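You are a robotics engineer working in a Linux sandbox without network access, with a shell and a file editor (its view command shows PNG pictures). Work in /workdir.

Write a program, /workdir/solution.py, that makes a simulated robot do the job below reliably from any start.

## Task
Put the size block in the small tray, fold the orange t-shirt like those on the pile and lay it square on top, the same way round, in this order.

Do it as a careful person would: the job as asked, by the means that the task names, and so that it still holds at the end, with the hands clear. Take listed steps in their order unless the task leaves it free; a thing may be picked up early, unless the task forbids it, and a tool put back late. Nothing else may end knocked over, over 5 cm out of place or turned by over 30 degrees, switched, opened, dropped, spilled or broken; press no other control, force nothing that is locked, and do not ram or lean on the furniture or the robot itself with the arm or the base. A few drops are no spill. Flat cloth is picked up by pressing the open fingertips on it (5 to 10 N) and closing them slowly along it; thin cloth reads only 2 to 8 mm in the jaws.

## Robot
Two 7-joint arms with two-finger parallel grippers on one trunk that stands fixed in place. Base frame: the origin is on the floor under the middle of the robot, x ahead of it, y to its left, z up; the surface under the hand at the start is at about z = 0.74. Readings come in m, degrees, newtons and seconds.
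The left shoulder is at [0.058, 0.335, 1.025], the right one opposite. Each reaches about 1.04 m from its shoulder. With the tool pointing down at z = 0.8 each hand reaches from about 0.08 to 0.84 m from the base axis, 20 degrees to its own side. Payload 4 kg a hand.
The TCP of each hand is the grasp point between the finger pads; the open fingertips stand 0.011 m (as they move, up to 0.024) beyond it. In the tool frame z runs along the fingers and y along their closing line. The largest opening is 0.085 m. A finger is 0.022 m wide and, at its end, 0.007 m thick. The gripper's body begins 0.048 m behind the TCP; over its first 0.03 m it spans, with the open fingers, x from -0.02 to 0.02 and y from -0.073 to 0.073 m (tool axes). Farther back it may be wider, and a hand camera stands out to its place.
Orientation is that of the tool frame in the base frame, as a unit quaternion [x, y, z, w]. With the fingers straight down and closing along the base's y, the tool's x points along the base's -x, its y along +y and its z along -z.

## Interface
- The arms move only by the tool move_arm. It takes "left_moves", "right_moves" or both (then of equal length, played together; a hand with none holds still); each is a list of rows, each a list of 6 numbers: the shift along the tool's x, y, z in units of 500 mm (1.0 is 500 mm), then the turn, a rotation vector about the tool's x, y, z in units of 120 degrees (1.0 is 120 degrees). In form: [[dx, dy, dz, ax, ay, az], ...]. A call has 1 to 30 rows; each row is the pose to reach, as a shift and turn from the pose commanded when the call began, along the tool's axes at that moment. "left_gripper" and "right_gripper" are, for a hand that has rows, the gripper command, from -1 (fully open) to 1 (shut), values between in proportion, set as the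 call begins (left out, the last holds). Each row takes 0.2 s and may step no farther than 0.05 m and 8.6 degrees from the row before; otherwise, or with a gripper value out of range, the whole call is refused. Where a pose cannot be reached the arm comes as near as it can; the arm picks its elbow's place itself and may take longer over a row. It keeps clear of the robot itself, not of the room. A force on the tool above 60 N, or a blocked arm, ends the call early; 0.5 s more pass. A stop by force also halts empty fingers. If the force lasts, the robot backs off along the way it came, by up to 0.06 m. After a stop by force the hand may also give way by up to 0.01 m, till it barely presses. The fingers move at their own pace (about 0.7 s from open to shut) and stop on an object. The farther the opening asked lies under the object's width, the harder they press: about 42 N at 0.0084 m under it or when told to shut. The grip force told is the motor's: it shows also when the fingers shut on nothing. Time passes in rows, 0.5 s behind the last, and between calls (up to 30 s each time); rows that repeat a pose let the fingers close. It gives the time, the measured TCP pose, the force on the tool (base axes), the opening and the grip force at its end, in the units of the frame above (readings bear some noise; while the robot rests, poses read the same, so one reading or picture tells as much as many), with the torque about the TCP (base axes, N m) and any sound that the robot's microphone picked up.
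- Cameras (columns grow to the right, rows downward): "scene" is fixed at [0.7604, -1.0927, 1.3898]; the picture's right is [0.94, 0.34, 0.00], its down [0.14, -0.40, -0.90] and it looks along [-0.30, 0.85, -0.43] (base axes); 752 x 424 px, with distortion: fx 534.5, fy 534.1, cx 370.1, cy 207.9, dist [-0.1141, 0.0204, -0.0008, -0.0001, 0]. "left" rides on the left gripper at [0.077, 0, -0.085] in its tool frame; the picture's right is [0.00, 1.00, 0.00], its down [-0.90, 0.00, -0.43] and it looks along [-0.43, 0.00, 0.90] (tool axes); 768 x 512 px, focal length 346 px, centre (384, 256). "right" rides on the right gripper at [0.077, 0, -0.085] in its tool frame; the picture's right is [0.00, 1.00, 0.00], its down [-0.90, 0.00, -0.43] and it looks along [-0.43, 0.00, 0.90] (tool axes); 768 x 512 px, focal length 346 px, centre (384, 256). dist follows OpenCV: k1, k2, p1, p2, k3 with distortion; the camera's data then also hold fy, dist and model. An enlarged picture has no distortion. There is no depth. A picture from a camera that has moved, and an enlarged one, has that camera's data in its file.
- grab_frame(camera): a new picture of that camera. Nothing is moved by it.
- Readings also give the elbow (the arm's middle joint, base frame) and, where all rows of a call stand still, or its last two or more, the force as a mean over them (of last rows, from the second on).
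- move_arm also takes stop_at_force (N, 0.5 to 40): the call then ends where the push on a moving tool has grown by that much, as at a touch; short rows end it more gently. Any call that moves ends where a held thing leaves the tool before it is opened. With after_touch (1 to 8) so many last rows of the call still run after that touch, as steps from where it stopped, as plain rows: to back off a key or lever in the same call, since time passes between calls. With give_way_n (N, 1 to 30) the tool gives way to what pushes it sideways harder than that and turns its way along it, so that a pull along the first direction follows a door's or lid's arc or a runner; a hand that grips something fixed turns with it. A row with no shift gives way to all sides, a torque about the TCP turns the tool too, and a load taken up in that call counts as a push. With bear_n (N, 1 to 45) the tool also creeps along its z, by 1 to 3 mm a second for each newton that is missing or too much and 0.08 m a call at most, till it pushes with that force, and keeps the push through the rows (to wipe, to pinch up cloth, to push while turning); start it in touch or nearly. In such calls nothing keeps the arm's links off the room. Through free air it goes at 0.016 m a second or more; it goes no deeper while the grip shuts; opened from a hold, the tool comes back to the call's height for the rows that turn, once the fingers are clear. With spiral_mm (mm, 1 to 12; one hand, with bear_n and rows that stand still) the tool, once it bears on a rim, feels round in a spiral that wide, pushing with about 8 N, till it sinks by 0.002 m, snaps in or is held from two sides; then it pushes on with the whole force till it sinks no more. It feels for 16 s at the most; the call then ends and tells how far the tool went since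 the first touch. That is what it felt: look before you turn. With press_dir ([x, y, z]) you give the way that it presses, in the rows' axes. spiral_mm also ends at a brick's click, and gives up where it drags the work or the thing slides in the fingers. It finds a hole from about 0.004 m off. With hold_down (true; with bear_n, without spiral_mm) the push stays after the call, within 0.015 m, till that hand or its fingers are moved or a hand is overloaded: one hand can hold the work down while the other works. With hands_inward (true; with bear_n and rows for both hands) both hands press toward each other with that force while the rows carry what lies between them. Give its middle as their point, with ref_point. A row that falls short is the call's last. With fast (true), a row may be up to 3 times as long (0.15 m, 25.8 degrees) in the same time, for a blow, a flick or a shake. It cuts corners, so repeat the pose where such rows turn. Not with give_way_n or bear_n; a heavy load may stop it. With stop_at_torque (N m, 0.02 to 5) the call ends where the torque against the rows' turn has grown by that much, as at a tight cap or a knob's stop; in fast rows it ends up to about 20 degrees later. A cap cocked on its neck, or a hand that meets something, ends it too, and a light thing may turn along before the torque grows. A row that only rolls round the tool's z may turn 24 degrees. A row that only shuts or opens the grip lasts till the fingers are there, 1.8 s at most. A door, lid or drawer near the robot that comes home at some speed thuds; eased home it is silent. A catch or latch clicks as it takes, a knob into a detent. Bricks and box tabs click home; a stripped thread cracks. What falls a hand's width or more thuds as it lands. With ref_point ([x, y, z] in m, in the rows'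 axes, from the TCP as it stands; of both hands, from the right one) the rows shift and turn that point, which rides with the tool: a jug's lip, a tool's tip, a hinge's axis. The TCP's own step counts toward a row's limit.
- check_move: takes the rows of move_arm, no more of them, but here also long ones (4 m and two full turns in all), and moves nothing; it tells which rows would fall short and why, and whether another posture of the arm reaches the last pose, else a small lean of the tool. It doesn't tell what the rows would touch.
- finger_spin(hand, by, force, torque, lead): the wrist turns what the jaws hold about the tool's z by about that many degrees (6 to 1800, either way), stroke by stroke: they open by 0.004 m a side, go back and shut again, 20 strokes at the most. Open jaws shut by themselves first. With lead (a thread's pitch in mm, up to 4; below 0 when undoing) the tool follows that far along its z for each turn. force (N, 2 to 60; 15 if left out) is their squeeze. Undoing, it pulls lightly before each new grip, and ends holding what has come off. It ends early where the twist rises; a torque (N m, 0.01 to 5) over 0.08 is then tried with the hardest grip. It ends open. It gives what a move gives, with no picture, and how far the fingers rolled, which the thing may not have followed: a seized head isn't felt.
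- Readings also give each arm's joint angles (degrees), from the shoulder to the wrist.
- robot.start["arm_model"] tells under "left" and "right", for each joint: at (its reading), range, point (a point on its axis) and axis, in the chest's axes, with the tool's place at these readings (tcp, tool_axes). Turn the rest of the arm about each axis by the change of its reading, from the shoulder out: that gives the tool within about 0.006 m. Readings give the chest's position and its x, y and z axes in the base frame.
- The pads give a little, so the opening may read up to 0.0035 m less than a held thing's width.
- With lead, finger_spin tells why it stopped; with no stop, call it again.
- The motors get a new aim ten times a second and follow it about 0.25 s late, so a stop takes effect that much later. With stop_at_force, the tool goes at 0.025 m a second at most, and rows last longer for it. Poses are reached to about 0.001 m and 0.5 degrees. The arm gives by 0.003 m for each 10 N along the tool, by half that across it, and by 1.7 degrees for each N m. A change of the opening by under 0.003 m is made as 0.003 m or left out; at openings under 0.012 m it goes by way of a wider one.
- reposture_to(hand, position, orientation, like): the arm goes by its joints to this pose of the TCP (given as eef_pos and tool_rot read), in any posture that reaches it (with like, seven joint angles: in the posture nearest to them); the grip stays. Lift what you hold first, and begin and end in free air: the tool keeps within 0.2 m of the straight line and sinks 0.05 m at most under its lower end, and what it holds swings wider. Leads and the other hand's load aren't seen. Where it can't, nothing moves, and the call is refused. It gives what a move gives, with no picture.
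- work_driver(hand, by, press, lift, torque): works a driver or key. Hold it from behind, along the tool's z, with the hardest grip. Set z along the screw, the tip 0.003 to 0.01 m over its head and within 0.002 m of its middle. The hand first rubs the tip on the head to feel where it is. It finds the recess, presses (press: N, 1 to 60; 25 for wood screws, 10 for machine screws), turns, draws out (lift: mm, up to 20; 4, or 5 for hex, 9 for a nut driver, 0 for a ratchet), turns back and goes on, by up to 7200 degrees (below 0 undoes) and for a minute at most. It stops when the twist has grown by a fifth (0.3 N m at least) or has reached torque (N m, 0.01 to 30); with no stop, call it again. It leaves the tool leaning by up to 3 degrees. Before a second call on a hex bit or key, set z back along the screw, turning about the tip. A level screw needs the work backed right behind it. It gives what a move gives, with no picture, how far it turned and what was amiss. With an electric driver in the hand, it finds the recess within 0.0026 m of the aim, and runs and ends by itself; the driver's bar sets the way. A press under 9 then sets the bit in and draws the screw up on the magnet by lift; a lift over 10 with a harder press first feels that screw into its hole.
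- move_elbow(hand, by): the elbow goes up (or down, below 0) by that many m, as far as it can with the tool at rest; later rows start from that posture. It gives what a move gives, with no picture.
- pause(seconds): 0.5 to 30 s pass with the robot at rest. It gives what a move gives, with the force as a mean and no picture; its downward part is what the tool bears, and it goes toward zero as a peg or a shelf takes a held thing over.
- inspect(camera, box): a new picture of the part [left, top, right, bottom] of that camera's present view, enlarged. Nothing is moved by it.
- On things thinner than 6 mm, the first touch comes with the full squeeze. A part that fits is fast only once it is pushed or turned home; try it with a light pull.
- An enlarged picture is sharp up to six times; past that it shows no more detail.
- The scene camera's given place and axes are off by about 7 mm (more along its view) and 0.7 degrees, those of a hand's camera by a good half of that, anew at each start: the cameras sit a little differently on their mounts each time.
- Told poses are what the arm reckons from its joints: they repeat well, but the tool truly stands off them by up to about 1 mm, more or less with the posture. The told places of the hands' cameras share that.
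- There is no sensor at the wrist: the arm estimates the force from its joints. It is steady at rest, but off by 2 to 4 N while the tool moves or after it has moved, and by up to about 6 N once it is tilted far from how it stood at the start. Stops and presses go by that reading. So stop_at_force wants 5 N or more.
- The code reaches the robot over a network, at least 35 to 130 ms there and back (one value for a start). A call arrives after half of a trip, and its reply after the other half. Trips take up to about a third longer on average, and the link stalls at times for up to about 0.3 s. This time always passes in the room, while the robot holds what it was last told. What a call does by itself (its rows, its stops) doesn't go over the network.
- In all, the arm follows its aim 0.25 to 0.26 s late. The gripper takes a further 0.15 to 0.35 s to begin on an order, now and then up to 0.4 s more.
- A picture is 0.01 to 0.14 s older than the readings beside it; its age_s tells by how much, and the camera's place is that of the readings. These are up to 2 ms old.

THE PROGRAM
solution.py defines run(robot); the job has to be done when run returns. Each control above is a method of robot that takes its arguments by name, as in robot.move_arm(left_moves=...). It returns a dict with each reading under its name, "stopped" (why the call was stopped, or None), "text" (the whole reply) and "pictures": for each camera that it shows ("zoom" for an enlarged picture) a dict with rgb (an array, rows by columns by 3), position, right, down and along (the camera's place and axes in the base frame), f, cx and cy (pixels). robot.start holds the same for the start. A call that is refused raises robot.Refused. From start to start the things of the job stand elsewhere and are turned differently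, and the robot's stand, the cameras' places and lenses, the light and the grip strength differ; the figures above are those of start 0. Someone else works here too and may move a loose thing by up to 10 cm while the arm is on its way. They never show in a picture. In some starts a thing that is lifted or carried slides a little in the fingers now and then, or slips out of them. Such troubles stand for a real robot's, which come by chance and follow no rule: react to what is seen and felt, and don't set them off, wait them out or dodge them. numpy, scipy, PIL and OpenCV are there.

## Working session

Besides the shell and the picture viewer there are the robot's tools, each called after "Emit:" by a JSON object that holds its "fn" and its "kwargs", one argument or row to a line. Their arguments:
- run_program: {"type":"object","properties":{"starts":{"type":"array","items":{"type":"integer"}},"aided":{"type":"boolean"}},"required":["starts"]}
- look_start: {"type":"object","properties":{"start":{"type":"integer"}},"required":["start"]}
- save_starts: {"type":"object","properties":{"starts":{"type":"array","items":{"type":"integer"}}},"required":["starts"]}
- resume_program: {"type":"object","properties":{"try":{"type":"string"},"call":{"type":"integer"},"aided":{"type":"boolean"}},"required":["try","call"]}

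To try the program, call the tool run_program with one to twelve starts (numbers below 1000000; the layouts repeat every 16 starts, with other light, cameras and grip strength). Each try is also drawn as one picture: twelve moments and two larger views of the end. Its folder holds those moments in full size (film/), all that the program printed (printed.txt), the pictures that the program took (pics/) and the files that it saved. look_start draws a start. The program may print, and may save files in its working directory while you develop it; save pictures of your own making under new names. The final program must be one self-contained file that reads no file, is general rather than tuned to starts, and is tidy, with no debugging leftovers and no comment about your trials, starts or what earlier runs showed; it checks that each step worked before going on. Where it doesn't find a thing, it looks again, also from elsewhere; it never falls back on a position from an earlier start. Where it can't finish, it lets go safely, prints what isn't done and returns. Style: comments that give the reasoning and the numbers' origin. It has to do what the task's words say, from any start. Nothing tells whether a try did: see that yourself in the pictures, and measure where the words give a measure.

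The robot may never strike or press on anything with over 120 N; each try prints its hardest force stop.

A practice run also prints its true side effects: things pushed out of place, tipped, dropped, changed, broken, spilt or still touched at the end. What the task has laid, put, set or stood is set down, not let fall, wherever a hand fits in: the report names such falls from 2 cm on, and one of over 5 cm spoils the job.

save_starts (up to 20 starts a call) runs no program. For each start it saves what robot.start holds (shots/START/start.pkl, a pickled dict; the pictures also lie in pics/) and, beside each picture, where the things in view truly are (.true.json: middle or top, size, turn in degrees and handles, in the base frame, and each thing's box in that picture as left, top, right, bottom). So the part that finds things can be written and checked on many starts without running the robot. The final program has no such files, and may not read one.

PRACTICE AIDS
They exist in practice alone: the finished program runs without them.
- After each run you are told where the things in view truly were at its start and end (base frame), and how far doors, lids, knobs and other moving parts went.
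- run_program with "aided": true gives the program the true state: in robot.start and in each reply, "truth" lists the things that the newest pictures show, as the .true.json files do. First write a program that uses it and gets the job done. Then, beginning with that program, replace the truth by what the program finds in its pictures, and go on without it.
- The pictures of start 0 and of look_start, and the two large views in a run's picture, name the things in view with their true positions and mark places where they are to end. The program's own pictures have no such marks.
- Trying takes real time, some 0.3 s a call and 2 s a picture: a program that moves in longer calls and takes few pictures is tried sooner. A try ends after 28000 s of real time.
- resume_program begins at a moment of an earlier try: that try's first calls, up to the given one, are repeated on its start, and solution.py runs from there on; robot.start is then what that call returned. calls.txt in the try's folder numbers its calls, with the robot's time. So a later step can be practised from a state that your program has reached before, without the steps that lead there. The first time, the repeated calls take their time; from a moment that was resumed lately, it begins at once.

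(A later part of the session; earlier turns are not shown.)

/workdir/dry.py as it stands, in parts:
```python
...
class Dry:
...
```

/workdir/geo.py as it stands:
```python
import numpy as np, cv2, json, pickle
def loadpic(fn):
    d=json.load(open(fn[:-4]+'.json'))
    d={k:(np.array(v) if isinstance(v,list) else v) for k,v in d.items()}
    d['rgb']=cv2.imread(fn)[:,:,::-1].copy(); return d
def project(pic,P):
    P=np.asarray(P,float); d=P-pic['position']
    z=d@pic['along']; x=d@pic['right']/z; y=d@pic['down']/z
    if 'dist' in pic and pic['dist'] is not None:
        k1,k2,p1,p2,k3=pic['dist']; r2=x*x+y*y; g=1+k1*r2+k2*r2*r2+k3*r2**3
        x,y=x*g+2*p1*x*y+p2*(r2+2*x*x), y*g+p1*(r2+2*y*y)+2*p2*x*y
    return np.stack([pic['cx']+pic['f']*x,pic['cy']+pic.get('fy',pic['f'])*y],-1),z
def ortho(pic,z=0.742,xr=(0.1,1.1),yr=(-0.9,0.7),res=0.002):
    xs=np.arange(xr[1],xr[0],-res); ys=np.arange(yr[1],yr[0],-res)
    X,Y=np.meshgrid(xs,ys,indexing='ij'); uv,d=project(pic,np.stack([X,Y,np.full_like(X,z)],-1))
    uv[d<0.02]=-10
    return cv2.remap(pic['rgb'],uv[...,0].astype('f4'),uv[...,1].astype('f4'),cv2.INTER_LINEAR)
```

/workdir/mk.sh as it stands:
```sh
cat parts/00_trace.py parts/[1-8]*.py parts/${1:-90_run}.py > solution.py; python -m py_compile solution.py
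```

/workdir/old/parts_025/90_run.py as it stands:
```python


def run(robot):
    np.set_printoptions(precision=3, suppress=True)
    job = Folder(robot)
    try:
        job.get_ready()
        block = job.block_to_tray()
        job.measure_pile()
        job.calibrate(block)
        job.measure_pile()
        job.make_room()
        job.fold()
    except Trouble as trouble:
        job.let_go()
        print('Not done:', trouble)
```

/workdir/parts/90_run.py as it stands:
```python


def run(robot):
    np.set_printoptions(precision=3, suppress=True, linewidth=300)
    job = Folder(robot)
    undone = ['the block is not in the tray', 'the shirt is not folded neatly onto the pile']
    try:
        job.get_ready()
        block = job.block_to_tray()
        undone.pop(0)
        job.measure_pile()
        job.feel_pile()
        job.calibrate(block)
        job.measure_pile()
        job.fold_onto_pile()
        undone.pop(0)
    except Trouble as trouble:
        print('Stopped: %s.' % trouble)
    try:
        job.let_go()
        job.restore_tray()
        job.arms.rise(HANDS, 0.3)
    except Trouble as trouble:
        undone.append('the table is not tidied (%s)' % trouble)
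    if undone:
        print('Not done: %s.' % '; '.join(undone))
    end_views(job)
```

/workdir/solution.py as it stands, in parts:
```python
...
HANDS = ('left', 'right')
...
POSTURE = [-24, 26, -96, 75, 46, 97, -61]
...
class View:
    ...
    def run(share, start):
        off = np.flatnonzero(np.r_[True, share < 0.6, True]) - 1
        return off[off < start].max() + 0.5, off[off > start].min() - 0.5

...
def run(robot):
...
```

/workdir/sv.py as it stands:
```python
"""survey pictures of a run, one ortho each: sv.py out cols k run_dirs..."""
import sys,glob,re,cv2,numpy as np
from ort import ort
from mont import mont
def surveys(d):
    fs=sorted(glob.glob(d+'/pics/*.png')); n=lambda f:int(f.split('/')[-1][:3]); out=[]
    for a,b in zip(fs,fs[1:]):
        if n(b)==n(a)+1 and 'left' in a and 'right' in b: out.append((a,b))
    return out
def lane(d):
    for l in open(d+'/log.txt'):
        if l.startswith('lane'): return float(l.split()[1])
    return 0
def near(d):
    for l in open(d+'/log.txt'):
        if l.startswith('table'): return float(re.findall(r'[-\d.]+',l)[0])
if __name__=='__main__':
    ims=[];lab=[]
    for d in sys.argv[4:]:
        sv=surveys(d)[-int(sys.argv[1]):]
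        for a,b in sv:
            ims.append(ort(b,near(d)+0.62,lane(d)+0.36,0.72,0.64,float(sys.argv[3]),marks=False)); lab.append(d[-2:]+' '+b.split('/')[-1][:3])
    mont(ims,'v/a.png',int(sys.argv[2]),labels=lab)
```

```bash
cd /workdir; cat > smoke.py <<'EOF'
"""runs the whole program on the dry robot with recorded pictures (025_start106), to catch Python errors"""
import sys,glob,inspect
from dry import *
from solution import *
from geo import loadpic
np.set_printoptions(precision=3,suppress=True)
d='runs/025_start106'
S.log=lambda *a: None if str(a[0]).startswith('   ') else print(*a)
Q={'get_ready':[8,9,11,12],'pick_block':[25],'set_block':[35],'block_to_tray':[14,15,18,19,45,46,50,51],'measure_pile':[53,90],'calibrate':[57,58,61,63,66,67,71,72,76,77,81,82,87,88],
 'slide_tray':[103,104],'make_room':[95,96,98,99,119,120],'restore_tray':[119,120,95,96],'lay_by_trail':[138],'spread_out':[123,124,157,158,178,179,198,199],'fold_side':[215,216,229,230],
 'lies_square':[272],'end_views':[272],'take_off_pile':[245,246],'fold':[229,230,245,246]}
N=dict.fromkeys(Q,0)
class R(Dry):
    def grab_frame(s,camera):
        fn=next(f.function for f in inspect.stack(0) if f.function in Q); q=Q[fn]; i=N[fn]; N[fn]+=1
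        if i>=len(q): tail=q[-2:] if len(q)>1 and fn!='measure_pile' else q[-1:]; n=tail[(i-len(q))%len(tail)]
        else: n=q[i]
        f=glob.glob(f'{d}/pics/{n:03d}_*.png')[0]
        if camera not in f: print('!! wanted',fn,camera,f)
        st=s.state(''); st['pictures']={camera:loadpic(f)}; st[camera+'_width']=0.085; return st
    def state(s,text):
        st=Dry.state(s,text)
        for h in HANDS: st[h+'_width']=0.04
        return st
D=R({h:POSTURE for h in HANDS}); D.shorts=[]
for a in sys.argv[1:]: exec(a)
S.run(D); print('shorts',D.shorts)
EOF
timeout 500 python smoke.py "cb=Folder.check_bundle
def c2(s,sh,a):
    try: return cb(s,sh,a)
    except Trouble as e: print('would raise',e); return Box.fit(sh.mask).facing(a)
Folder.check_bundle=c2
Folder.fold_onto_pile.__defaults__=(2,)" 2>&1 | cut -c1-220
```

```text
table [ 0.247 -0.737] [0.871 0.455]
tray [0.475 0.22 ] 26.92135291519648 [0.056 0.046] block [ 0.571 -0.42 ] 85.23673869167098 [0.026 0.021] 0.06999999999999999
  close look [ 0.571 -0.42 ] (array([ 0.574, -0.421]), 83.77993867377029, array([0.027, 0.021]))
  close look [0.475 0.22 ] (array([0.479, 0.224]), 27.06363170008732, array([0.056, 0.046]))
tray [0.475 0.219] 26.764768186442925 [0.056 0.046] block [0.475 0.22 ] 116.8495865204087 [0.025 0.02 ] 0.015
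pile [ 0.598 -0.425] 164.4352011563521 [0.115 0.104] 1102 [ 0.557 -0.408] 0.056321001228606185
felt 0.056321001228606185 0.06600473426569334
mount [ 0.073 -1.095  0.076] [ 0.148 -0.028  0.139] [0.474 0.218 0.751] [1.274 6.541 0.744 0.264 0.423 0.642 0.729]
mount [-0.829  5.8    1.003] [0.011 0.061 0.143] [ 0.551 -0.408  0.795] [0.277 0.697 0.409 0.734 0.479 0.507 0.369]
pile [ 0.591 -0.425] 164.23223656856862 [0.112 0.102] 1057 [ 0.552 -0.408] 0.06600473426569334
lane 0.008114780589233705 room now -0.14678673 then 0.024613837 [0.47 0.37]
tray [0.473 0.219] 26.789288333913515 goal [0.47 0.37] 0.0
  close look [0.473 0.219] (array([0.472, 0.219]), 26.66093536136539, array([0.054, 0.045]))
  tray grip 0.01 -63.33906463863461 (np.float64(0.0), np.float64(-0.05246690450564947)) 10 -26.66093536136539
tray [0.469 0.376] -179.65474010504118 goal [0.47 0.37] 0.0
SHIRT area 0.030 front 0 wing 0.0100 amiss 0.1041 pose [ 0.284 -0.396] 70.1 truth None
tip [ 0.542 -0.182] 0
TRAIL [ 0.397 -0.129] None
  taut 0.4721736347984722 0.5281890923306295 [0, 0, 0] [0, 0, 0]
SHIRT area 0.103 front 506 wing 0.0036 amiss 0.0539 pose [0.531 0.193] -134.1 truth None
shoulders {'left': array([0.401, 0.254]), 'right': array([0.598, 0.032])} 131.53380393856384 90 {'left': (np.float64(-15.466196061436221), 15), 'right': (np.float64(98.53380393856384), 20)} [43. 83.]
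SHIRT area 0.152 front 0 wing 0.0052 amiss 0.0051 pose [ 0.272 -0.006] 1.2 truth None
shoulders {'left': array([0.337, 0.156]), 'right': array([ 0.346, -0.165])} 91.68534474176312 90 {'left': (np.float64(-121.31465525823688), 20), 'right': (np.float64(124.68534474176312), 20)} [-23.  17.]
SHIRT area 0.162 front 0 wing 0.0060 amiss 0.0012 pose [0.267 0.021] -3.8 truth None
side left tip [0.09  0.203] corner [0.476 0.158] {'left': (np.float64(-3.7849582527709345), 20), 'right': (np.float64(16.215041747229066), 35)} {'left': 0.0, 'right': np.float64(-40.0)}
CREASE left 0.008300667946731233
side right tip [ 0.104 -0.202] corner [ 0.491 -0.156] {'right': (np.float64(-3.7849582527709345), 20), 'left': (np.float64(-23.784958252770934), 35)} {'right': 0.0, 'left': np.float64(40.0)}
CREASE right 0.004681440864083883
tray [0.469 0.376] -179.65474010504118 goal [0.472 0.219] 26.777293950088612
  close look [0.469 0.376] (array([0.472, 0.219]), 26.66093536136539, array([0.054, 0.045]))
  close look [0.472 0.219] (array([0.472, 0.219]), 26.7859143459694, array([0.054, 0.045]))
  tray grip 0.01 -63.2140856540306 (np.float64(0.0), np.float64(-0.0524391662015027)) 10 -0.008620395880782894
tray [0.472 0.219] 26.777293950088612 goal [0.472 0.219] 26.777293950088612
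tray [0.472 0.219] 27.081920133164594 [0.056 0.046] block [0.472 0.219] 116.94041208937324 [0.025 0.02 ] 0.019999999999999997
STRIP [ 0.523 -0.001] -4.057519043191235 [0.449 0.191] out 0.014533570098049509 0.23784975154853874 {'left': array([-0.222,  0.07 ]), 'right': array([-0.218, -0.07 ])} {'left': 25, 'right': 25}
pile [ 0.591 -0.425] 164.23223656856862 [0.112 0.102] 1057 [ 0.552 -0.408] 0.06600473426569334
BUNDLE [ 0.618 -0.007] -1.94677805003829 fit [0.182 0.19 ] extent [0.188 0.193] out [-0.002 -0.002] [0.004 0.002] fill 0.946 print 1197 [0.107 0.01 ] truth None
would raise the folded shirt has not the size of the pile
END 1051 [-0.011  0.001] [-0.006 -0.011] [-0.003  0.006] None
shorts []
```

```bash
cd /workdir; cat cre.py endm.py; python cre.py runs/025_start{97,104,106,107} 2>&1 | tail -20; python endm.py runs/025_start{97,104,106,107}; grep -n "crease" old/parts_025/50_shirt.py
```

```text
"""crease positions of the strips: cre.py k dirs (k: index of the flat survey from the end)"""
import sys,re,numpy as np
import solution as S
from geo import loadpic
from t5 import folder
from sv import surveys
np.set_printoptions(precision=3,suppress=True,linewidth=200)
for d in sys.argv[1:]:
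    L=open(d+'/log.txt').read(); 
    if 'STRIP' not in L: continue
    F=folder(d); sh=[]
    for a,b in surveys(d)[-9:]:
        s=F.shirt_in([S.View(loadpic(f),0.085) for f in (a,b)],0.007)
        if s is not None: sh.append(s)
    i=max(i for i,s in enumerate(sh) if S.area(s.mask)>0.142); pose=sh[i].spread()[0]
    for side in (1,-1):
        lo=pose.local(sh[i].edge)*[1,side]; down,out=pose.axes[0],side*pose.axes[1]
        t=[pose.local(sh[i].tip(out-k*down,lo[:,0]<0.16))*[1,side] for k in (0.3,0.7)]
        ls=pose.local(sh[i+2].edge)*[1,side]
        print(d[-3:],'%2d'%side,'tips',t[0],t[1],'crease',np.array([ls[np.abs(ls[:,0]-x)<0.015,1].max() for x in (0.045,0.08,0.13,0.2,0.25,0.35,0.45)]))
"""true end measures in the frame of the measured pile: endm.py dirs"""
import sys,ast,re,numpy as np
import solution as S
from t5 import folder
np.set_printoptions(precision=3,suppress=True,linewidth=200)
for d in sys.argv[1:]:
    L=open(d+'/log.txt').read().split('\n'); F=folder(d); P=F.pile.facing(0)
    for l in [l for l in L if l.startswith('END') and '{' in l][-1:]:
        t=ast.literal_eval(l[l.index('{'):]); c=P.local(np.array(t['corners'])[:,:2]); o=P.local(np.array(t['own_corners'])[:,:2])
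        print(d[-3:],'half',P.half,'corners',(c*1000).round().astype(int).tolist(),'neck',P.local(t['neck'][:2]),t['neck'][2],'hem',(o[:2]*1000).round().astype(int).tolist(),'top',t['top_z'])
t97  1 tips [0.144 0.262] [0.138 0.259] crease [0.108 0.109 0.11  0.109 0.11  0.105 0.092]
t97 -1 tips [0.116 0.215] [0.112 0.213] crease [0.112 0.112 0.11  0.107 0.108 0.103 0.098]
104  1 tips [0.091 0.171] [0.08  0.165] crease [0.12  0.12  0.111 0.105 0.101 0.088 0.076]
104 -1 tips [0.096 0.183] [0.088 0.181] crease [0.122 0.125 0.119 0.113 0.113 0.112 0.108]
106  1 tips [0.122 0.217] [0.09  0.202] crease [0.098 0.097 0.094 0.09  0.09  0.087 0.085]
106 -1 tips [0.116 0.211] [0.094 0.203] crease [0.105 0.105 0.105 0.101 0.102 0.101 0.102]
107  1 tips [0.129 0.23 ] [0.087 0.206] crease [0.107 0.107 0.101 0.095 0.093 0.084 0.077]
107 -1 tips [0.138 0.269] [0.138 0.268] crease [0.109 0.112 0.11  0.11  0.11  0.103 0.099]
t97 half [0.117 0.106] corners [[-120, -102], [94, -122], [101, 115], [-111, 114]] neck [0.112 0.011] 0.804 hem [[89, 52], [73, -60]] top 0.835
104 half [0.117 0.106] corners [[-110, -113], [110, -110], [79, 129], [-110, 106]] neck [0.102 0.01 ] 0.827 hem [[97, 12], [101, -86]] top 0.835
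106 half [0.118 0.107] corners [[-117, -89], [80, -123], [107, 114], [-118, 90]] neck [ 0.102 -0.014] 0.804 hem [[65, 19], [91, -29]] top 0.838
107 half [0.118 0.107] corners [[-126, -93], [92, -101], [99, 104], [-123, 98]] neck [ 0.099 -0.008] 0.81 hem [[94, 27], [104, -65]] top 0.835
313:        creases = {other: self.pile.half[1] + 0.008, hand: self.pile.half[1] - 0.008}
316:            radius, angle = (points[h] - pose.centre) @ out - creases[h], np.pi * share
```

```bash
cd /workdir; sed -i 's/job.fold_onto_pile()/job.fold_onto_pile(2)/' parts/90_run.py; sh mk.sh; grep -n "fold_onto_pile" solution.py
```

```text
1238:    def fold_onto_pile(self, rounds=4):
1272:        job.fold_onto_pile(2)
```

Emit:
{"fn": "run_program", "kwargs": {
  "starts": [108,109,110,111,112,113,114,115,116,117,118,119],
  "aided": true
}}

```text
start 108: the program ran to its end; ended at 752 s after 399 calls; force stops 0; side effects: none; picture: runs/026_start108/film.png
truly, at the start (base frame, m): size block middle [0.591, -0.412, 0.811], turned -106.0 degrees; tee dish top [0.607, 0.243, 0.744], turned 5.0 degrees; orange t-shirt middle [0.711, -0.076, 0.773], its own corners (two of the hem, then the upper outer ends) [[0.67, -0.107, 0.775], [0.67, -0.082, 0.741], [0.733, -0.042, 0.741], [0.689, -0.194, 0.751]], the middle of its top edge [0.767, -0.106, 0.742], 17% lying open; folded orange t-shirt middle [0.615, -0.42, 0.792], turned -114.0 degrees; folded orange t-shirt middle [0.615, -0.426, 0.771], turned -113.0 degrees; folded orange t-shirt middle [0.622, -0.421, 0.75], turned -116.0 degrees; small tray middle [0.607, 0.243, 0.748], turned 5.0 degrees
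truly, at the end (base frame, m): size block middle [0.609, 0.238, 0.753], turned -2.0 degrees; tee dish top [0.608, 0.24, 0.744], turned 5.0 degrees; orange t-shirt middle [0.634, 0.037, 0.748], its own corners (two of the hem, then the upper outer ends) [[0.88, 0.058, 0.757], [0.882, -0.035, 0.764], [0.519, 0.013, 0.766], [0.536, 0.045, 0.762]], the middle of its top edge [0.422, 0.029, 0.742], 50% lying open; folded orange t-shirt middle [0.615, -0.42, 0.792], turned -114.0 degrees; folded orange t-shirt middle [0.615, -0.426, 0.771], turned -113.0 degrees; folded orange t-shirt middle [0.622, -0.421, 0.75], turned -116.0 degrees
Stopped: the fingers are empty.
Not done: the shirt is not folded neatly onto the pile.

start 109: the program ran to its end; ended at 539 s after 294 calls; force stops 0; side effects: none; picture: runs/026_start109/film.png
truly, at the start (base frame, m): size block middle [0.531, -0.399, 0.811], turned -74.0 degrees; tee dish top [0.478, 0.225, 0.744], turned -11.0 degrees; orange t-shirt middle [0.529, -0.011, 0.773], its own corners (two of the hem, then the upper outer ends) [[0.51, -0.059, 0.775], [0.497, -0.037, 0.741], [0.53, 0.03, 0.741], [0.57, -0.123, 0.751]], the middle of its top edge [0.592, -0.008, 0.742], 17% lying open; small tray middle [0.478, 0.225, 0.748], turned -11.0 degrees; folded orange t-shirt middle [0.556, -0.393, 0.792], turned -82.0 degrees; folded orange t-shirt middle [0.562, -0.393, 0.771], turned -80.0 degrees; folded orange t-shirt middle [0.567, -0.386, 0.75], turned -83.0 degrees
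truly, at the end (base frame, m): size block middle [0.473, 0.228, 0.753], turned -11.0 degrees; tee dish top [0.478, 0.226, 0.744], turned -11.0 degrees; orange t-shirt middle [0.545, -0.397, 0.815], its own corners (two of the hem, then the upper outer ends) [[0.601, -0.354, 0.806], [0.607, -0.419, 0.81], [0.583, -0.454, 0.812], [0.604, -0.34, 0.803]], the middle of its top edge [0.678, -0.4, 0.804], 30% lying open; folded orange t-shirt middle [0.556, -0.393, 0.792], turned -82.0 degrees; folded orange t-shirt middle [0.563, -0.393, 0.771], turned -80.0 degrees; folded orange t-shirt middle [0.567, -0.386, 0.75], turned -83.0 degrees

start 110: the program ran to its end; ended at 443 s after 262 calls; force stops 0; side effects: none; picture: runs/026_start110/film.png
truly, at the start (base frame, m): size block middle [0.687, -0.393, 0.811], turned -67.0 degrees; tee dish top [0.591, 0.211, 0.744], turned 7.0 degrees; orange t-shirt middle [0.666, -0.119, 0.773], its own corners (two of the hem, then the upper outer ends) [[0.632, -0.158, 0.775], [0.627, -0.133, 0.741], [0.681, -0.081, 0.741], [0.667, -0.239, 0.751]], the middle of its top edge [0.726, -0.137, 0.742], 18% lying open; small tray middle [0.591, 0.211, 0.748], turned 7.0 degrees; folded orange t-shirt middle [0.711, -0.384, 0.792], turned -75.0 degrees; folded orange t-shirt middle [0.717, -0.385, 0.771], turned -74.0 degrees; folded orange t-shirt middle [0.721, -0.377, 0.75], turned -76.0 degrees
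truly, at the end (base frame, m): size block middle [0.586, 0.22, 0.753], turned 3.0 degrees; tee dish top [0.589, 0.221, 0.744], turned 7.0 degrees; orange t-shirt middle [0.705, -0.385, 0.816], its own corners (two of the hem, then the upper outer ends) [[0.784, -0.332, 0.82], [0.782, -0.383, 0.815], [0.723, -0.406, 0.814], [0.688, -0.347, 0.811]], the middle of its top edge [0.824, -0.359, 0.804], 28% lying open; folded orange t-shirt middle [0.711, -0.384, 0.792], turned -75.0 degrees; folded orange t-shirt middle [0.717, -0.385, 0.771], turned -74.0 degrees; folded orange t-shirt middle [0.721, -0.376, 0.75], turned -76.0 degrees

start 111: the program ran to its end; ended at 867 s after 473 calls; force stops 0; side effects: none; picture: runs/026_start111/film.png
truly, at the start (base frame, m): size block middle [0.629, -0.484, 0.811], turned -74.0 degrees; tee dish top [0.568, 0.302, 0.744], turned -32.0 degrees; orange t-shirt middle [0.584, -0.053, 0.773], its own corners (two of the hem, then the upper outer ends) [[0.544, -0.085, 0.775], [0.543, -0.06, 0.741], [0.606, -0.018, 0.741], [0.563, -0.171, 0.751]], the middle of its top edge [0.64, -0.082, 0.742], 18% lying open; small tray middle [0.568, 0.302, 0.748], turned -32.0 degrees; folded orange t-shirt middle [0.654, -0.477, 0.792], turned -82.0 degrees; folded orange t-shirt middle [0.66, -0.477, 0.771], turned -81.0 degrees; folded orange t-shirt middle [0.665, -0.471, 0.75], turned -83.0 degrees
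truly, at the end (base frame, m): size block middle [0.57, 0.299, 0.753], turned -32.0 degrees; tee dish top [0.567, 0.3, 0.744], turned -32.0 degrees; orange t-shirt middle [0.695, -0.092, 0.753], its own corners (two of the hem, then the upper outer ends) [[0.774, -0.042, 0.747], [0.769, -0.136, 0.748], [0.688, -0.159, 0.748], [0.705, -0.004, 0.749]], the middle of its top edge [0.82, -0.065, 0.742], 29% lying open; folded orange t-shirt middle [0.654, -0.477, 0.792], turned -82.0 degrees; folded orange t-shirt middle [0.66, -0.477, 0.771], turned -81.0 degrees; folded orange t-shirt middle [0.665, -0.471, 0.75], turned -83.0 degrees; engraved caddy wall middle [0.55, -1.105, 0.777], turned -90.0 degrees; caddy end wall middle [0.495, -1.105, 0.78], turned -90.0 degrees; engraved caddy wall middle [0.605, -1.105, 0.777], turned -90.0 degrees; caddy end wall middle [0.44, -1.105, 0.78], turned -90.0 degrees
Stopped: the front of the shirt is not in the middle.
Not done: the shirt is not folded neatly onto the pile.

start 112: the program ran to its end; ended at 464 s after 270 calls; force stops 0; side effects: none; picture: runs/026_start112/film.png
truly, at the start (base frame, m): size block middle [0.549, -0.363, 0.811], turned -60.0 degrees; tee dish top [0.448, 0.259, 0.744], turned -38.0 degrees; orange t-shirt middle [0.632, -0.028, 0.773], its own corners (two of the hem, then the upper outer ends) [[0.619, -0.078, 0.775], [0.604, -0.059, 0.741], [0.629, 0.012, 0.741], [0.687, -0.135, 0.751]], the middle of its top edge [0.695, -0.018, 0.742], 17% lying open; folded orange t-shirt middle [0.571, -0.35, 0.792], turned -68.0 degrees; folded orange t-shirt middle [0.578, -0.356, 0.771], turned -67.0 degrees; folded orange t-shirt middle [0.581, -0.347, 0.75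], turned -70.0 degrees; small tray middle [0.448, 0.259, 0.748], turned -38.0 degrees
truly, at the end (base frame, m): size block middle [0.445, 0.275, 0.753], turned -38.0 degrees; tee dish top [0.446, 0.273, 0.744], turned -37.0 degrees; orange t-shirt middle [0.559, -0.36, 0.814], its own corners (two of the hem, then the upper outer ends) [[0.577, -0.283, 0.809], [0.624, -0.416, 0.804], [0.621, -0.367, 0.81], [0.562, -0.31, 0.809]], the middle of its top edge [0.693, -0.318, 0.8], 33% lying open; folded orange t-shirt middle [0.571, -0.35, 0.792], turned -68.0 degrees; folded orange t-shirt middle [0.578, -0.356, 0.771], turned -67.0 degrees; folded orange t-shirt middle [0.581, -0.347, 0.75], turned -70.0 degrees

start 113: the program ran to its end; ended at 723 s after 375 calls; force stops 0; side effects: none; picture: runs/026_start113/film.png
truly, at the start (base frame, m): size block middle [0.522, -0.317, 0.811], turned -107.0 degrees; tee dish top [0.512, 0.411, 0.744], turned 18.0 degrees; orange t-shirt middle [0.617, 0.048, 0.773], its own corners (two of the hem, then the upper outer ends) [[0.606, -0.002, 0.775], [0.59, 0.017, 0.741], [0.611, 0.088, 0.741], [0.677, -0.056, 0.751]], the middle of its top edge [0.679, 0.062, 0.742], 17% lying open; small tray middle [0.512, 0.411, 0.748], turned 18.0 degrees; folded orange t-shirt middle [0.547, -0.325, 0.792], turned -115.0 degrees; folded orange t-shirt middle [0.546, -0.331, 0.771], turned -114.0 degrees; folded orange t-shirt middle [0.554, -0.325, 0.75], turned -117.0 degrees
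truly, at the end (base frame, m): size block middle [0.516, 0.402, 0.753], turned -67.0 degrees; tee dish top [0.515, 0.404, 0.744], turned 16.0 degrees; orange t-shirt middle [0.538, -0.324, 0.814], its own corners (two of the hem, then the upper outer ends) [[0.624, -0.302, 0.81], [0.58, -0.404, 0.809], [0.542, -0.377, 0.81], [0.558, -0.304, 0.808]], the middle of its top edge [0.658, -0.38, 0.802], 31% lying open; folded orange t-shirt middle [0.547, -0.325, 0.792], turned -115.0 degrees; folded orange t-shirt middle [0.546, -0.331, 0.771], turned -114.0 degrees; folded orange t-shirt middle [0.554, -0.325, 0.75], turned -117.0 degrees

start 114: the program ran to its end; ended at 1019 s after 505 calls; force stops 0; side effects: none; picture: runs/026_start114/film.png
truly, at the start (base frame, m): size block middle [0.434, -0.326, 0.811], turned -96.0 degrees; tee dish top [0.333, 0.298, 0.744], turned 6.0 degrees; orange t-shirt middle [0.477, 0.123, 0.773], its own corners (two of the hem, then the upper outer ends) [[0.442, 0.085, 0.775], [0.438, 0.11, 0.741], [0.493, 0.16, 0.741], [0.476, 0.003, 0.751]], the middle of its top edge [0.537, 0.103, 0.742], 18% lying open; folded orange t-shirt middle [0.46, -0.329, 0.792], turned -104.0 degrees; folded orange t-shirt middle [0.46, -0.344, 0.771], turned -103.0 degrees; folded orange t-shirt middle [0.467, -0.337, 0.75], turned -105.0 degrees; small tray middle [0.333, 0.298, 0.748], turned 6.0 degrees
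truly, at the end (base frame, m): size block middle [0.329, 0.297, 0.753], turned -85.0 degrees; tee dish top [0.332, 0.298, 0.744], turned 5.0 degrees; orange t-shirt middle [0.441, -0.333, 0.817], its own corners (two of the hem, then the upper outer ends) [[0.511, -0.295, 0.812], [0.474, -0.398, 0.812], [0.45, -0.389, 0.818], [0.479, -0.304, 0.815]], the middle of its top edge [0.58, -0.356, 0.802], 28% lying open; folded orange t-shirt middle [0.459, -0.332, 0.792], turned -98.0 degrees; folded orange t-shirt middle [0.46, -0.345, 0.771], turned -101.0 degrees; folded orange t-shirt middle [0.467, -0.339, 0.75], turned -104.0 degrees

start 115: the program ran to its end; ended at 656 s after 345 calls; force stops 1, the hardest at 60 N; side effects: none; picture: runs/026_start115/film.png
truly, at the start (base frame, m): size block middle [0.498, -0.567, 0.811], turned -58.0 degrees; tee dish top [0.442, 0.114, 0.744], turned -14.0 degrees; orange t-shirt middle [0.489, -0.071, 0.773], its own corners (two of the hem, then the upper outer ends) [[0.465, -0.117, 0.775], [0.454, -0.095, 0.741], [0.494, -0.031, 0.741], [0.52, -0.187, 0.751]], the middle of its top edge [0.552, -0.074, 0.742], 17% lying open; folded orange t-shirt middle [0.52, -0.554, 0.792], turned -66.0 degrees; folded orange t-shirt middle [0.526, -0.559, 0.771], turned -65.0 degrees; folded orange t-shirt middle [0.529, -0.551, 0.75], turned -67.0 degrees; small tray middle [0.442, 0.114, 0.748], turned -14.0 degrees
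truly, at the end (base frame, m): size block middle [0.442, 0.112, 0.753], turned 77.0 degrees; tee dish top [0.44, 0.113, 0.744], turned -13.0 degrees; orange t-shirt middle [0.625, -0.115, 0.753], its own corners (two of the hem, then the upper outer ends) [[0.7, -0.103, 0.748], [0.691, -0.176, 0.745], [0.626, -0.168, 0.745], [0.625, -0.056, 0.758]], the middle of its top edge [0.753, -0.152, 0.742], 31% lying open; folded orange t-shirt middle [0.52, -0.554, 0.792], turned -66.0 degrees; folded orange t-shirt middle [0.526, -0.559, 0.771], turned -65.0 degrees; folded orange t-shirt middle [0.529, -0.551, 0.75], turned -67.0 degrees
Stopped: the folded shirt has not the size of the pile.
Not done: the shirt is not folded neatly onto the pile.

start 116: the program ran to its end; ended at 859 s after 469 calls; force stops 0; side effects: none; picture: runs/026_start116/film.png
truly, at the start (base frame, m): size block middle [0.534, -0.34, 0.811], turned -69.0 degrees; tee dish top [0.57, 0.349, 0.744], turned 17.0 degrees; orange t-shirt middle [0.488, 0.038, 0.773], its own corners (two of the hem, then the upper outer ends) [[0.464, -0.008, 0.775], [0.453, 0.015, 0.741], [0.493, 0.078, 0.741], [0.518, -0.078, 0.751]], the middle of its top edge [0.551, 0.035, 0.742], 17% lying open; folded orange t-shirt middle [0.558, -0.332, 0.792], turned -77.0 degrees; small tray middle [0.57, 0.349, 0.748], turned 17.0 degrees; folded orange t-shirt middle [0.564, -0.332, 0.771], turned -76.0 degrees; folded orange t-shirt middle [0.569, -0.325, 0.75], turned -79.0 degrees
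truly, at the end (base frame, m): size block middle [0.565, 0.354, 0.753], turned -67.0 degrees; tee dish top [0.566, 0.35, 0.744], turned 16.0 degrees; orange t-shirt middle [0.523, 0.093, 0.748], its own corners (two of the hem, then the upper outer ends) [[0.759, 0.109, 0.75], [0.769, 0.038, 0.756], [0.45, 0.089, 0.751], [0.436, 0.12, 0.745]], the middle of its top edge [0.313, 0.093, 0.742], 49% lying open; folded orange t-shirt middle [0.558, -0.332, 0.792], turned -77.0 degrees; folded orange t-shirt middle [0.564, -0.332, 0.771], turned -76.0 degrees; folded orange t-shirt middle [0.569, -0.325, 0.75], turned -79.0 degrees
Stopped: the fingers are empty.
Not done: the shirt is not folded neatly onto the pile.

start 117: the program ran to its end; ended at 793 s after 414 calls; force stops 0; side effects: none; picture: runs/026_start117/film.png
truly, at the start (base frame, m): size block middle [0.57, -0.514, 0.811], turned -88.0 degrees; tee dish top [0.678, 0.17, 0.744], turned -1.0 degrees; orange t-shirt middle [0.669, -0.149, 0.773], its own corners (two of the hem, then the upper outer ends) [[0.631, -0.183, 0.775], [0.629, -0.158, 0.741], [0.689, -0.113, 0.741], [0.656, -0.268, 0.751]], the middle of its top edge [0.727, -0.174, 0.742], 17% lying open; folded orange t-shirt middle [0.596, -0.514, 0.792], turned -96.0 degrees; folded orange t-shirt middle [0.598, -0.525, 0.771], turned -95.0 degrees; folded orange t-shirt middle [0.604, -0.521, 0.75], turned -98.0 degrees; small tray middle [0.678, 0.17, 0.748], turned -1.0 degrees
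truly, at the end (base frame, m): size block middle [0.669, 0.169, 0.753], turned -5.0 degrees; tee dish top [0.678, 0.168, 0.744], turned -1.0 degrees; orange t-shirt middle [0.593, -0.514, 0.815], its own corners (two of the hem, then the upper outer ends) [[0.675, -0.483, 0.807], [0.671, -0.563, 0.813], [0.623, -0.515, 0.807], [0.664, -0.516, 0.803]], the middle of its top edge [0.725, -0.543, 0.796], 30% lying open; folded orange t-shirt middle [0.596, -0.514, 0.792], turned -96.0 degrees; folded orange t-shirt middle [0.598, -0.525, 0.771], turned -95.0 degrees; folded orange t-shirt middle [0.604, -0.521, 0.75], turned -98.0 degrees

start 118: the program ran to its end; ended at 995 s after 542 calls; force stops 0; side effects: none; picture: runs/026_start118/film.png
truly, at the start (base frame, m): size block middle [0.57, -0.316, 0.811], turned -66.0 degrees; tee dish top [0.506, 0.349, 0.744], turned 20.0 degrees; orange t-shirt middle [0.481, -0.01, 0.773], its own corners (two of the hem, then the upper outer ends) [[0.447, -0.049, 0.775], [0.442, -0.025, 0.741], [0.495, 0.028, 0.741], [0.483, -0.13, 0.751]], the middle of its top edge [0.541, -0.028, 0.742], 18% lying open; folded orange t-shirt middle [0.594, -0.306, 0.792], turned -74.0 degrees; folded orange t-shirt middle [0.6, -0.307, 0.771], turned -73.0 degrees; folded orange t-shirt middle [0.604, -0.299, 0.75], turned -76.0 degrees; small tray middle [0.506, 0.349, 0.748], turned 20.0 degrees
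truly, at the end (base frame, m): size block middle [0.512, 0.341, 0.753], turned -65.0 degrees; tee dish top [0.509, 0.343, 0.744], turned 20.0 degrees; orange t-shirt middle [0.58, -0.307, 0.815], its own corners (two of the hem, then the upper outer ends) [[0.631, -0.278, 0.823], [0.66, -0.357, 0.812], [0.628, -0.341, 0.807], [0.596, -0.305, 0.811]], the middle of its top edge [0.706, -0.272, 0.805], 28% lying open; folded orange t-shirt middle [0.594, -0.306, 0.792], turned -74.0 degrees; folded orange t-shirt middle [0.6, -0.307, 0.771], turned -73.0 degrees; folded orange t-shirt middle [0.604, -0.299, 0.75], turned -76.0 degrees

start 119: the program ran to its end; ended at 916 s after 495 calls; force stops 0; side effects: none; picture: runs/026_start119/film.png
truly, at the start (base frame, m): size block middle [0.661, -0.444, 0.811], turned -85.0 degrees; tee dish top [0.5, 0.166, 0.744], turned 16.0 degrees; orange t-shirt middle [0.592, -0.001, 0.773], its own corners (two of the hem, then the upper outer ends) [[0.567, -0.046, 0.775], [0.557, -0.023, 0.741], [0.598, 0.039, 0.741], [0.62, -0.118, 0.751]], the middle of its top edge [0.655, -0.005, 0.742], 18% lying open; small tray middle [0.5, 0.166, 0.748], turned 16.0 degrees
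truly, at the end (base frame, m): size block middle [0.498, 0.165, 0.753], turned -74.0 degrees; tee dish top [0.5, 0.166, 0.744], turned 15.0 degrees; orange t-shirt middle [0.681, -0.445, 0.813], its own corners (two of the hem, then the upper outer ends) [[0.762, -0.413, 0.811], [0.752, -0.483, 0.815], [0.715, -0.491, 0.811], [0.723, -0.436, 0.811]], the middle of its top edge [0.814, -0.455, 0.795], 32% lying open; folded orange t-shirt middle [0.686, -0.443, 0.792], turned -93.0 degrees; folded orange t-shirt middle [0.688, -0.45, 0.771], turned -92.0 degrees; folded orange t-shirt middle [0.694, -0.447, 0.75], turned -94.0 degrees
```

```bash
cd /workdir; for s in 108 109 110 111 112 113; do echo == $s; grep -E '^(SHIRT|trouble|CREASE|STRIP|BUNDLE|END|felt|side)' runs/026_start$s/log.txt | sed -E 's/ truth .*//; s/\{.name.*//; s/np.float64//g' | cut -c1-190; done
```

```text
== 108
felt 0.05930000000000003 0.061899999999999976
SHIRT area 0.031 front 0 wing 0.0100 amiss 0.0995 pose [ 0.367 -0.234] 23.4
SHIRT area 0.096 front 0 wing 0.0025 amiss 0.0489 pose [ 0.767 -0.093] 147.0
SHIRT area 0.159 front 1253 wing 0.0044 amiss 0.0003 pose [0.644 0.279] -83.6
trouble the hands did not get to the cloth
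SHIRT area 0.159 front 1224 wing 0.0044 amiss 0.0001 pose [0.645 0.28 ] -83.7
trouble the hands did not get to the cloth
SHIRT area 0.159 front 1218 wing 0.0045 amiss 0.0002 pose [0.645 0.279] -83.7
trouble the hands did not get to the cloth
SHIRT area 0.159 front 1224 wing 0.0045 amiss 0.0003 pose [0.655 0.285] -85.4
trouble the hands did not get to the cloth
SHIRT area 0.159 front 1231 wing 0.0044 amiss 0.0004 pose [0.658 0.286] -86.0
SHIRT area 0.125 front 1408 wing 0.0024 amiss 0.0305 pose [0.773 0.176] -135.3
SHIRT area 0.153 front 0 wing 0.0054 amiss 0.0002 pose [0.428 0.038] 0.4
side left tip [0.076 0.146] corner [0.477 0.149] {'left': ((0.3717568388114785), 30), 'right': ((20.37175683881148), 35)} {'left': 0.0, 'right': (-40.0)}
CREASE left 0.03436207005360378
trouble a side of the shirt did not fold as aimed
SHIRT area 0.123 front 0 wing 0.0064 amiss 0.0259 pose [0.418 0.045] 2.7
SHIRT area 0.091 front 102 wing 0.0039 amiss 0.0548 pose [ 0.744 -0.069] 150.0
SHIRT area 0.149 front 0 wing 0.0048 amiss 0.0040 pose [0.438 0.094] -11.6
SHIRT area 0.164 front 0 wing 0.0023 amiss 0.0002 pose [ 0.425 -0.051] 13.2
SHIRT area 0.166 front 0 wing 0.0040 amiss 0.0000 pose [0.42  0.043] -0.9
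side left tip [0.121 0.225] corner [0.477 0.171] {'left': ((-0.8596079268305061), 25), 'right': ((19.140392073169494), 35)} {'left': 0.0, 'right': (-40.0)}
CREASE left 0.003381977469755701
side right tip [ 0.097 -0.218] corner [ 0.481 -0.141] {'right': ((-0.8596079268305061), 30), 'left': ((-20.859607926830506), 35)} {'right': 0.0, 'left': (40.0)}
CREASE right -0.0017597124180056822
STRIP [0.671 0.038] -1.4586450545793355 [0.467 0.189] out 0.012536722796859606 0.23760695036147236 {'left': array([-0.219,  0.07 ]), 'right': array([-0.234, -0.07 ])} {'left': 25, 'right': 2
trouble the fingers are empty
== 109
felt 0.05930000000000003 0.06240000000000003
SHIRT area 0.031 front 0 wing 0.0098 amiss 0.1030 pose [ 0.126 -0.009] -11.3
SHIRT area 0.111 front 456 wing 0.0023 amiss 0.0480 pose [0.556 0.208] -134.0
SHIRT area 0.153 front 0 wing 0.0046 amiss 0.0043 pose [0.281 0.029] 1.2
SHIRT area 0.164 front 0 wing 0.0058 amiss 0.0001 pose [0.27  0.056] -8.2
side left tip [0.081 0.214] corner [0.473 0.167] {'left': ((-8.171321862005698), 20), 'right': ((11.828678137994302), 35)} {'left': 0.0, 'right': (-40.0)}
CREASE left 0.0020352554263736583
side right tip [ 0.11  -0.192] corner [ 0.479 -0.155] {'right': ((-8.171321862005698), 20), 'left': ((-28.171321862005698), 35)} {'right': 0.0, 'left': (40.0)}
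CREASE right 0.00725203997899046
STRIP [0.523 0.014] -10.116626501513963 [0.467 0.2  ] out 0.011786120619676932 0.2342812822376963 {'left': array([-0.231,  0.075]), 'right': array([-0.223, -0.075])} {'left': 25, 'right': 25
BUNDLE [ 0.67  -0.003] -8.401084112909643 fit [0.245 0.2  ] extent [0.256 0.207] out [-0.002 -0.004] [0.01  0.002] fill 0.904 print 1112 [0.12  0.005]
END 983 [-0.008 -0.004] [-0.013 -0.013] [0.012 0.002] 
== 110
felt 0.06050000000000001 0.06289999999999998
SHIRT area 0.031 front 0 wing 0.0097 amiss 0.1035 pose [ 0.274 -0.047] -23.3
SHIRT area 0.100 front 59 wing 0.0019 amiss 0.0466 pose [0.757 0.197] -139.8
SHIRT area 0.156 front 0 wing 0.0059 amiss 0.0001 pose [0.419 0.061] -4.7
side left tip [0.068 0.147] corner [0.477 0.16 ] {'left': ((-4.74323766544444), 30), 'right': ((15.25676233455556), 35)} {'left': 0.0, 'right': (-40.0)}
CREASE left 0.012894591019360482
side right tip [ 0.102 -0.185] corner [ 0.477 -0.155] {'right': ((-4.74323766544444), 25), 'left': ((-24.74323766544444), 35)} {'right': 0.0, 'left': (40.0)}
CREASE right 0.0014252893310227055
STRIP [0.667 0.038] -6.235148628732134 [0.463 0.189] out 0.019382228825074233 0.23444732346403133 {'left': array([-0.231,  0.069]), 'right': array([-0.22 , -0.069])} {'left': 25, 'right': 25
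BUNDLE [0.813 0.021] 0.8494870929001479 fit [0.226 0.206] extent [0.242 0.217] out [-0.002 -0.003] [0.015 0.007] fill 0.875 print 1302 [ 0.099 -0.013]
END 1017 [-0.003 -0.002] [-0.003 -0.011] [0.002 0.007] 
== 111
felt 0.059100000000000055 0.062200000000000054
SHIRT area 0.031 front 0 wing 0.0102 amiss 0.1030 pose [0.247 0.062] -32.5
SHIRT area 0.101 front 107 wing 0.0023 amiss 0.0470 pose [0.653 0.078] -142.8
SHIRT area 0.152 front 0 wing 0.0056 amiss 0.0016 pose [ 0.331 -0.033] -6.6
side left tip [0.107 0.202] corner [0.448 0.172] {'left': ((-6.570096320983822), 20), 'right': ((13.429903679016178), 35)} {'left': 0.0, 'right': (-40.0)}
CREASE left 0.0030176555481474937
side right tip [ 0.088 -0.172] corner [ 0.474 -0.143] {'right': ((-6.570096320983822), 20), 'left': ((-26.570096320983822), 35)} {'right': 0.0, 'left': (40.0)}
CREASE right 0.0067896390513183524
STRIP [ 0.573 -0.07 ] -7.256370363507699 [0.445 0.192] out 0.015512843484833838 0.2262757805216508 {'left': array([-0.22 ,  0.071]), 'right': array([-0.216, -0.071])} {'left': 25, 'right': 2
BUNDLE [ 0.718 -0.089] -13.878344055524622 fit [0.229 0.202] extent [0.237 0.214] out [-0.003 -0.008] [0.006 0.004] fill 0.903 print 1151 [0.117 0.005]
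trouble the shirt does not lie square on the pile
SHIRT area 0.028 front 105 wing 0.0104 amiss 0.1144 pose [0.482 0.121] -42.6
SHIRT area 0.082 front 1064 wing 0.0074 amiss 0.0616 pose [ 0.685 -0.023] -174.9
SHIRT area 0.097 front 1281 wing 0.0030 amiss 0.0488 pose [0.651 0.036] -146.7
SHIRT area 0.153 front 0 wing 0.0060 amiss 0.0012 pose [ 0.309 -0.065] -3.5
side left tip [0.082 0.197] corner [0.477 0.155] {'left': ((-3.5035505931371063), 20), 'right': ((16.496449406862894), 35)} {'left': 0.0, 'right': (-40.0)}
CREASE left 0.0158549373325622
side right tip [ 0.091 -0.139] corner [ 0.486 -0.154] {'right': ((-3.5035505931371063), 20), 'left': ((-23.503550593137106), 35)} {'right': 0.0, 'left': (40.0)}
CREASE right 0.014552149383986968
STRIP [ 0.558 -0.088] -1.1012302778800631 [0.457 0.197] out 0.011669235772810899 0.2290549912246241 {'left': array([-0.226,  0.074]), 'right': array([-0.211, -0.074])} {'left': 25, 'right': 
BUNDLE [ 0.701 -0.097] -2.2875518093831033 fit [0.236 0.223] extent [0.257 0.239] out [-0.003 -0.015] [0.018 0.001] fill 0.829 print 1169 [0.113 0.03 ]
trouble the front of the shirt is not in the middle
== 112
felt 0.060300000000000034 0.06289999999999998
SHIRT area 0.031 front 0 wing 0.0100 amiss 0.1019 pose [ 0.429 -0.259] 64.6
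SHIRT area 0.098 front 112 wing 0.0024 amiss 0.0586 pose [0.623 0.24 ] -137.1
SHIRT area 0.158 front 0 wing 0.0054 amiss 0.0008 pose [0.372 0.071] 1.2
side left tip [0.115 0.22 ] corner [0.474 0.16 ] {'left': ((1.1893505941116587), 20), 'right': ((21.18935059411166), 35)} {'left': 0.0, 'right': (-40.0)}
CREASE left 0.011566192607364703
side right tip [ 0.123 -0.204] corner [ 0.466 -0.141] {'right': ((1.1893505941116587), 25), 'left': ((-18.81064940588834), 35)} {'right': 0.0, 'left': (40.0)}
CREASE right 0.012815488589785151
STRIP [0.628 0.077] -1.8357134372020028 [0.453 0.214] out 0.01345072946912168 0.22979178214969556 {'left': array([-0.216,  0.082]), 'right': array([-0.217, -0.082])} {'left': 25, 'right': 25
BUNDLE [0.779 0.068] -2.395333398188882 fit [0.235 0.217] extent [0.253 0.226] out [-0.002 -0.003] [0.016 0.006] fill 0.868 print 1133 [0.127 0.01 ]
END 1036 [-0.008 -0.004] [-0.015 -0.019] [0.016 0.008] 
== 113
felt 0.05989999999999997 0.06060000000000001
SHIRT area 0.030 front 0 wing 0.0101 amiss 0.1044 pose [ 0.239 -0.082] 6.3
trouble the fingers are empty
SHIRT area 0.040 front 0 wing 0.0089 amiss 0.0946 pose [ 0.923 -0.102] 149.9
SHIRT area 0.097 front 0 wing 0.0067 amiss 0.0531 pose [ 0.713 -0.025] 143.9
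SHIRT area 0.079 front 0 wing 0.0053 amiss 0.0668 pose [ 0.72  -0.031] 142.5
SHIRT area 0.117 front 0 wing 0.0034 amiss 0.0371 pose [ 0.707 -0.007] 146.2
SHIRT area 0.158 front 0 wing 0.0044 amiss 0.0007 pose [ 0.62  -0.129] 90.2
SHIRT area 0.162 front 0 wing 0.0053 amiss 0.0000 pose [0.364 0.141] -3.5
side left tip [0.115 0.216] corner [0.472 0.161] {'left': ((-3.4581852396272836), 20), 'right': ((16.541814760372716), 35)} {'left': 0.0, 'right': (-40.0)}
CREASE left 0.010409653491598461
side right tip [ 0.131 -0.224] corner [ 0.483 -0.147] {'right': ((-3.4581852396272836), 25), 'left': ((-23.458185239627284), 35)} {'right': 0.0, 'left': (40.0)}
CREASE right 0.0018596919684274599
STRIP [0.621 0.127] -4.178308919747792 [0.457 0.2  ] out 0.011100982408162624 0.23454744626943166 {'left': array([-0.214,  0.075]), 'right': array([-0.219, -0.075])} {'left': 25, 'right': 25
BUNDLE [0.763 0.117] -2.559971538728746 fit [0.233 0.198] extent [0.248 0.204] out [-0.004 -0.001] [0.011 0.005] fill 0.900 print 1082 [0.111 0.001]
END 978 [-0.007  0.002] [-0.008 -0.011] [0.01  0.007] 
```

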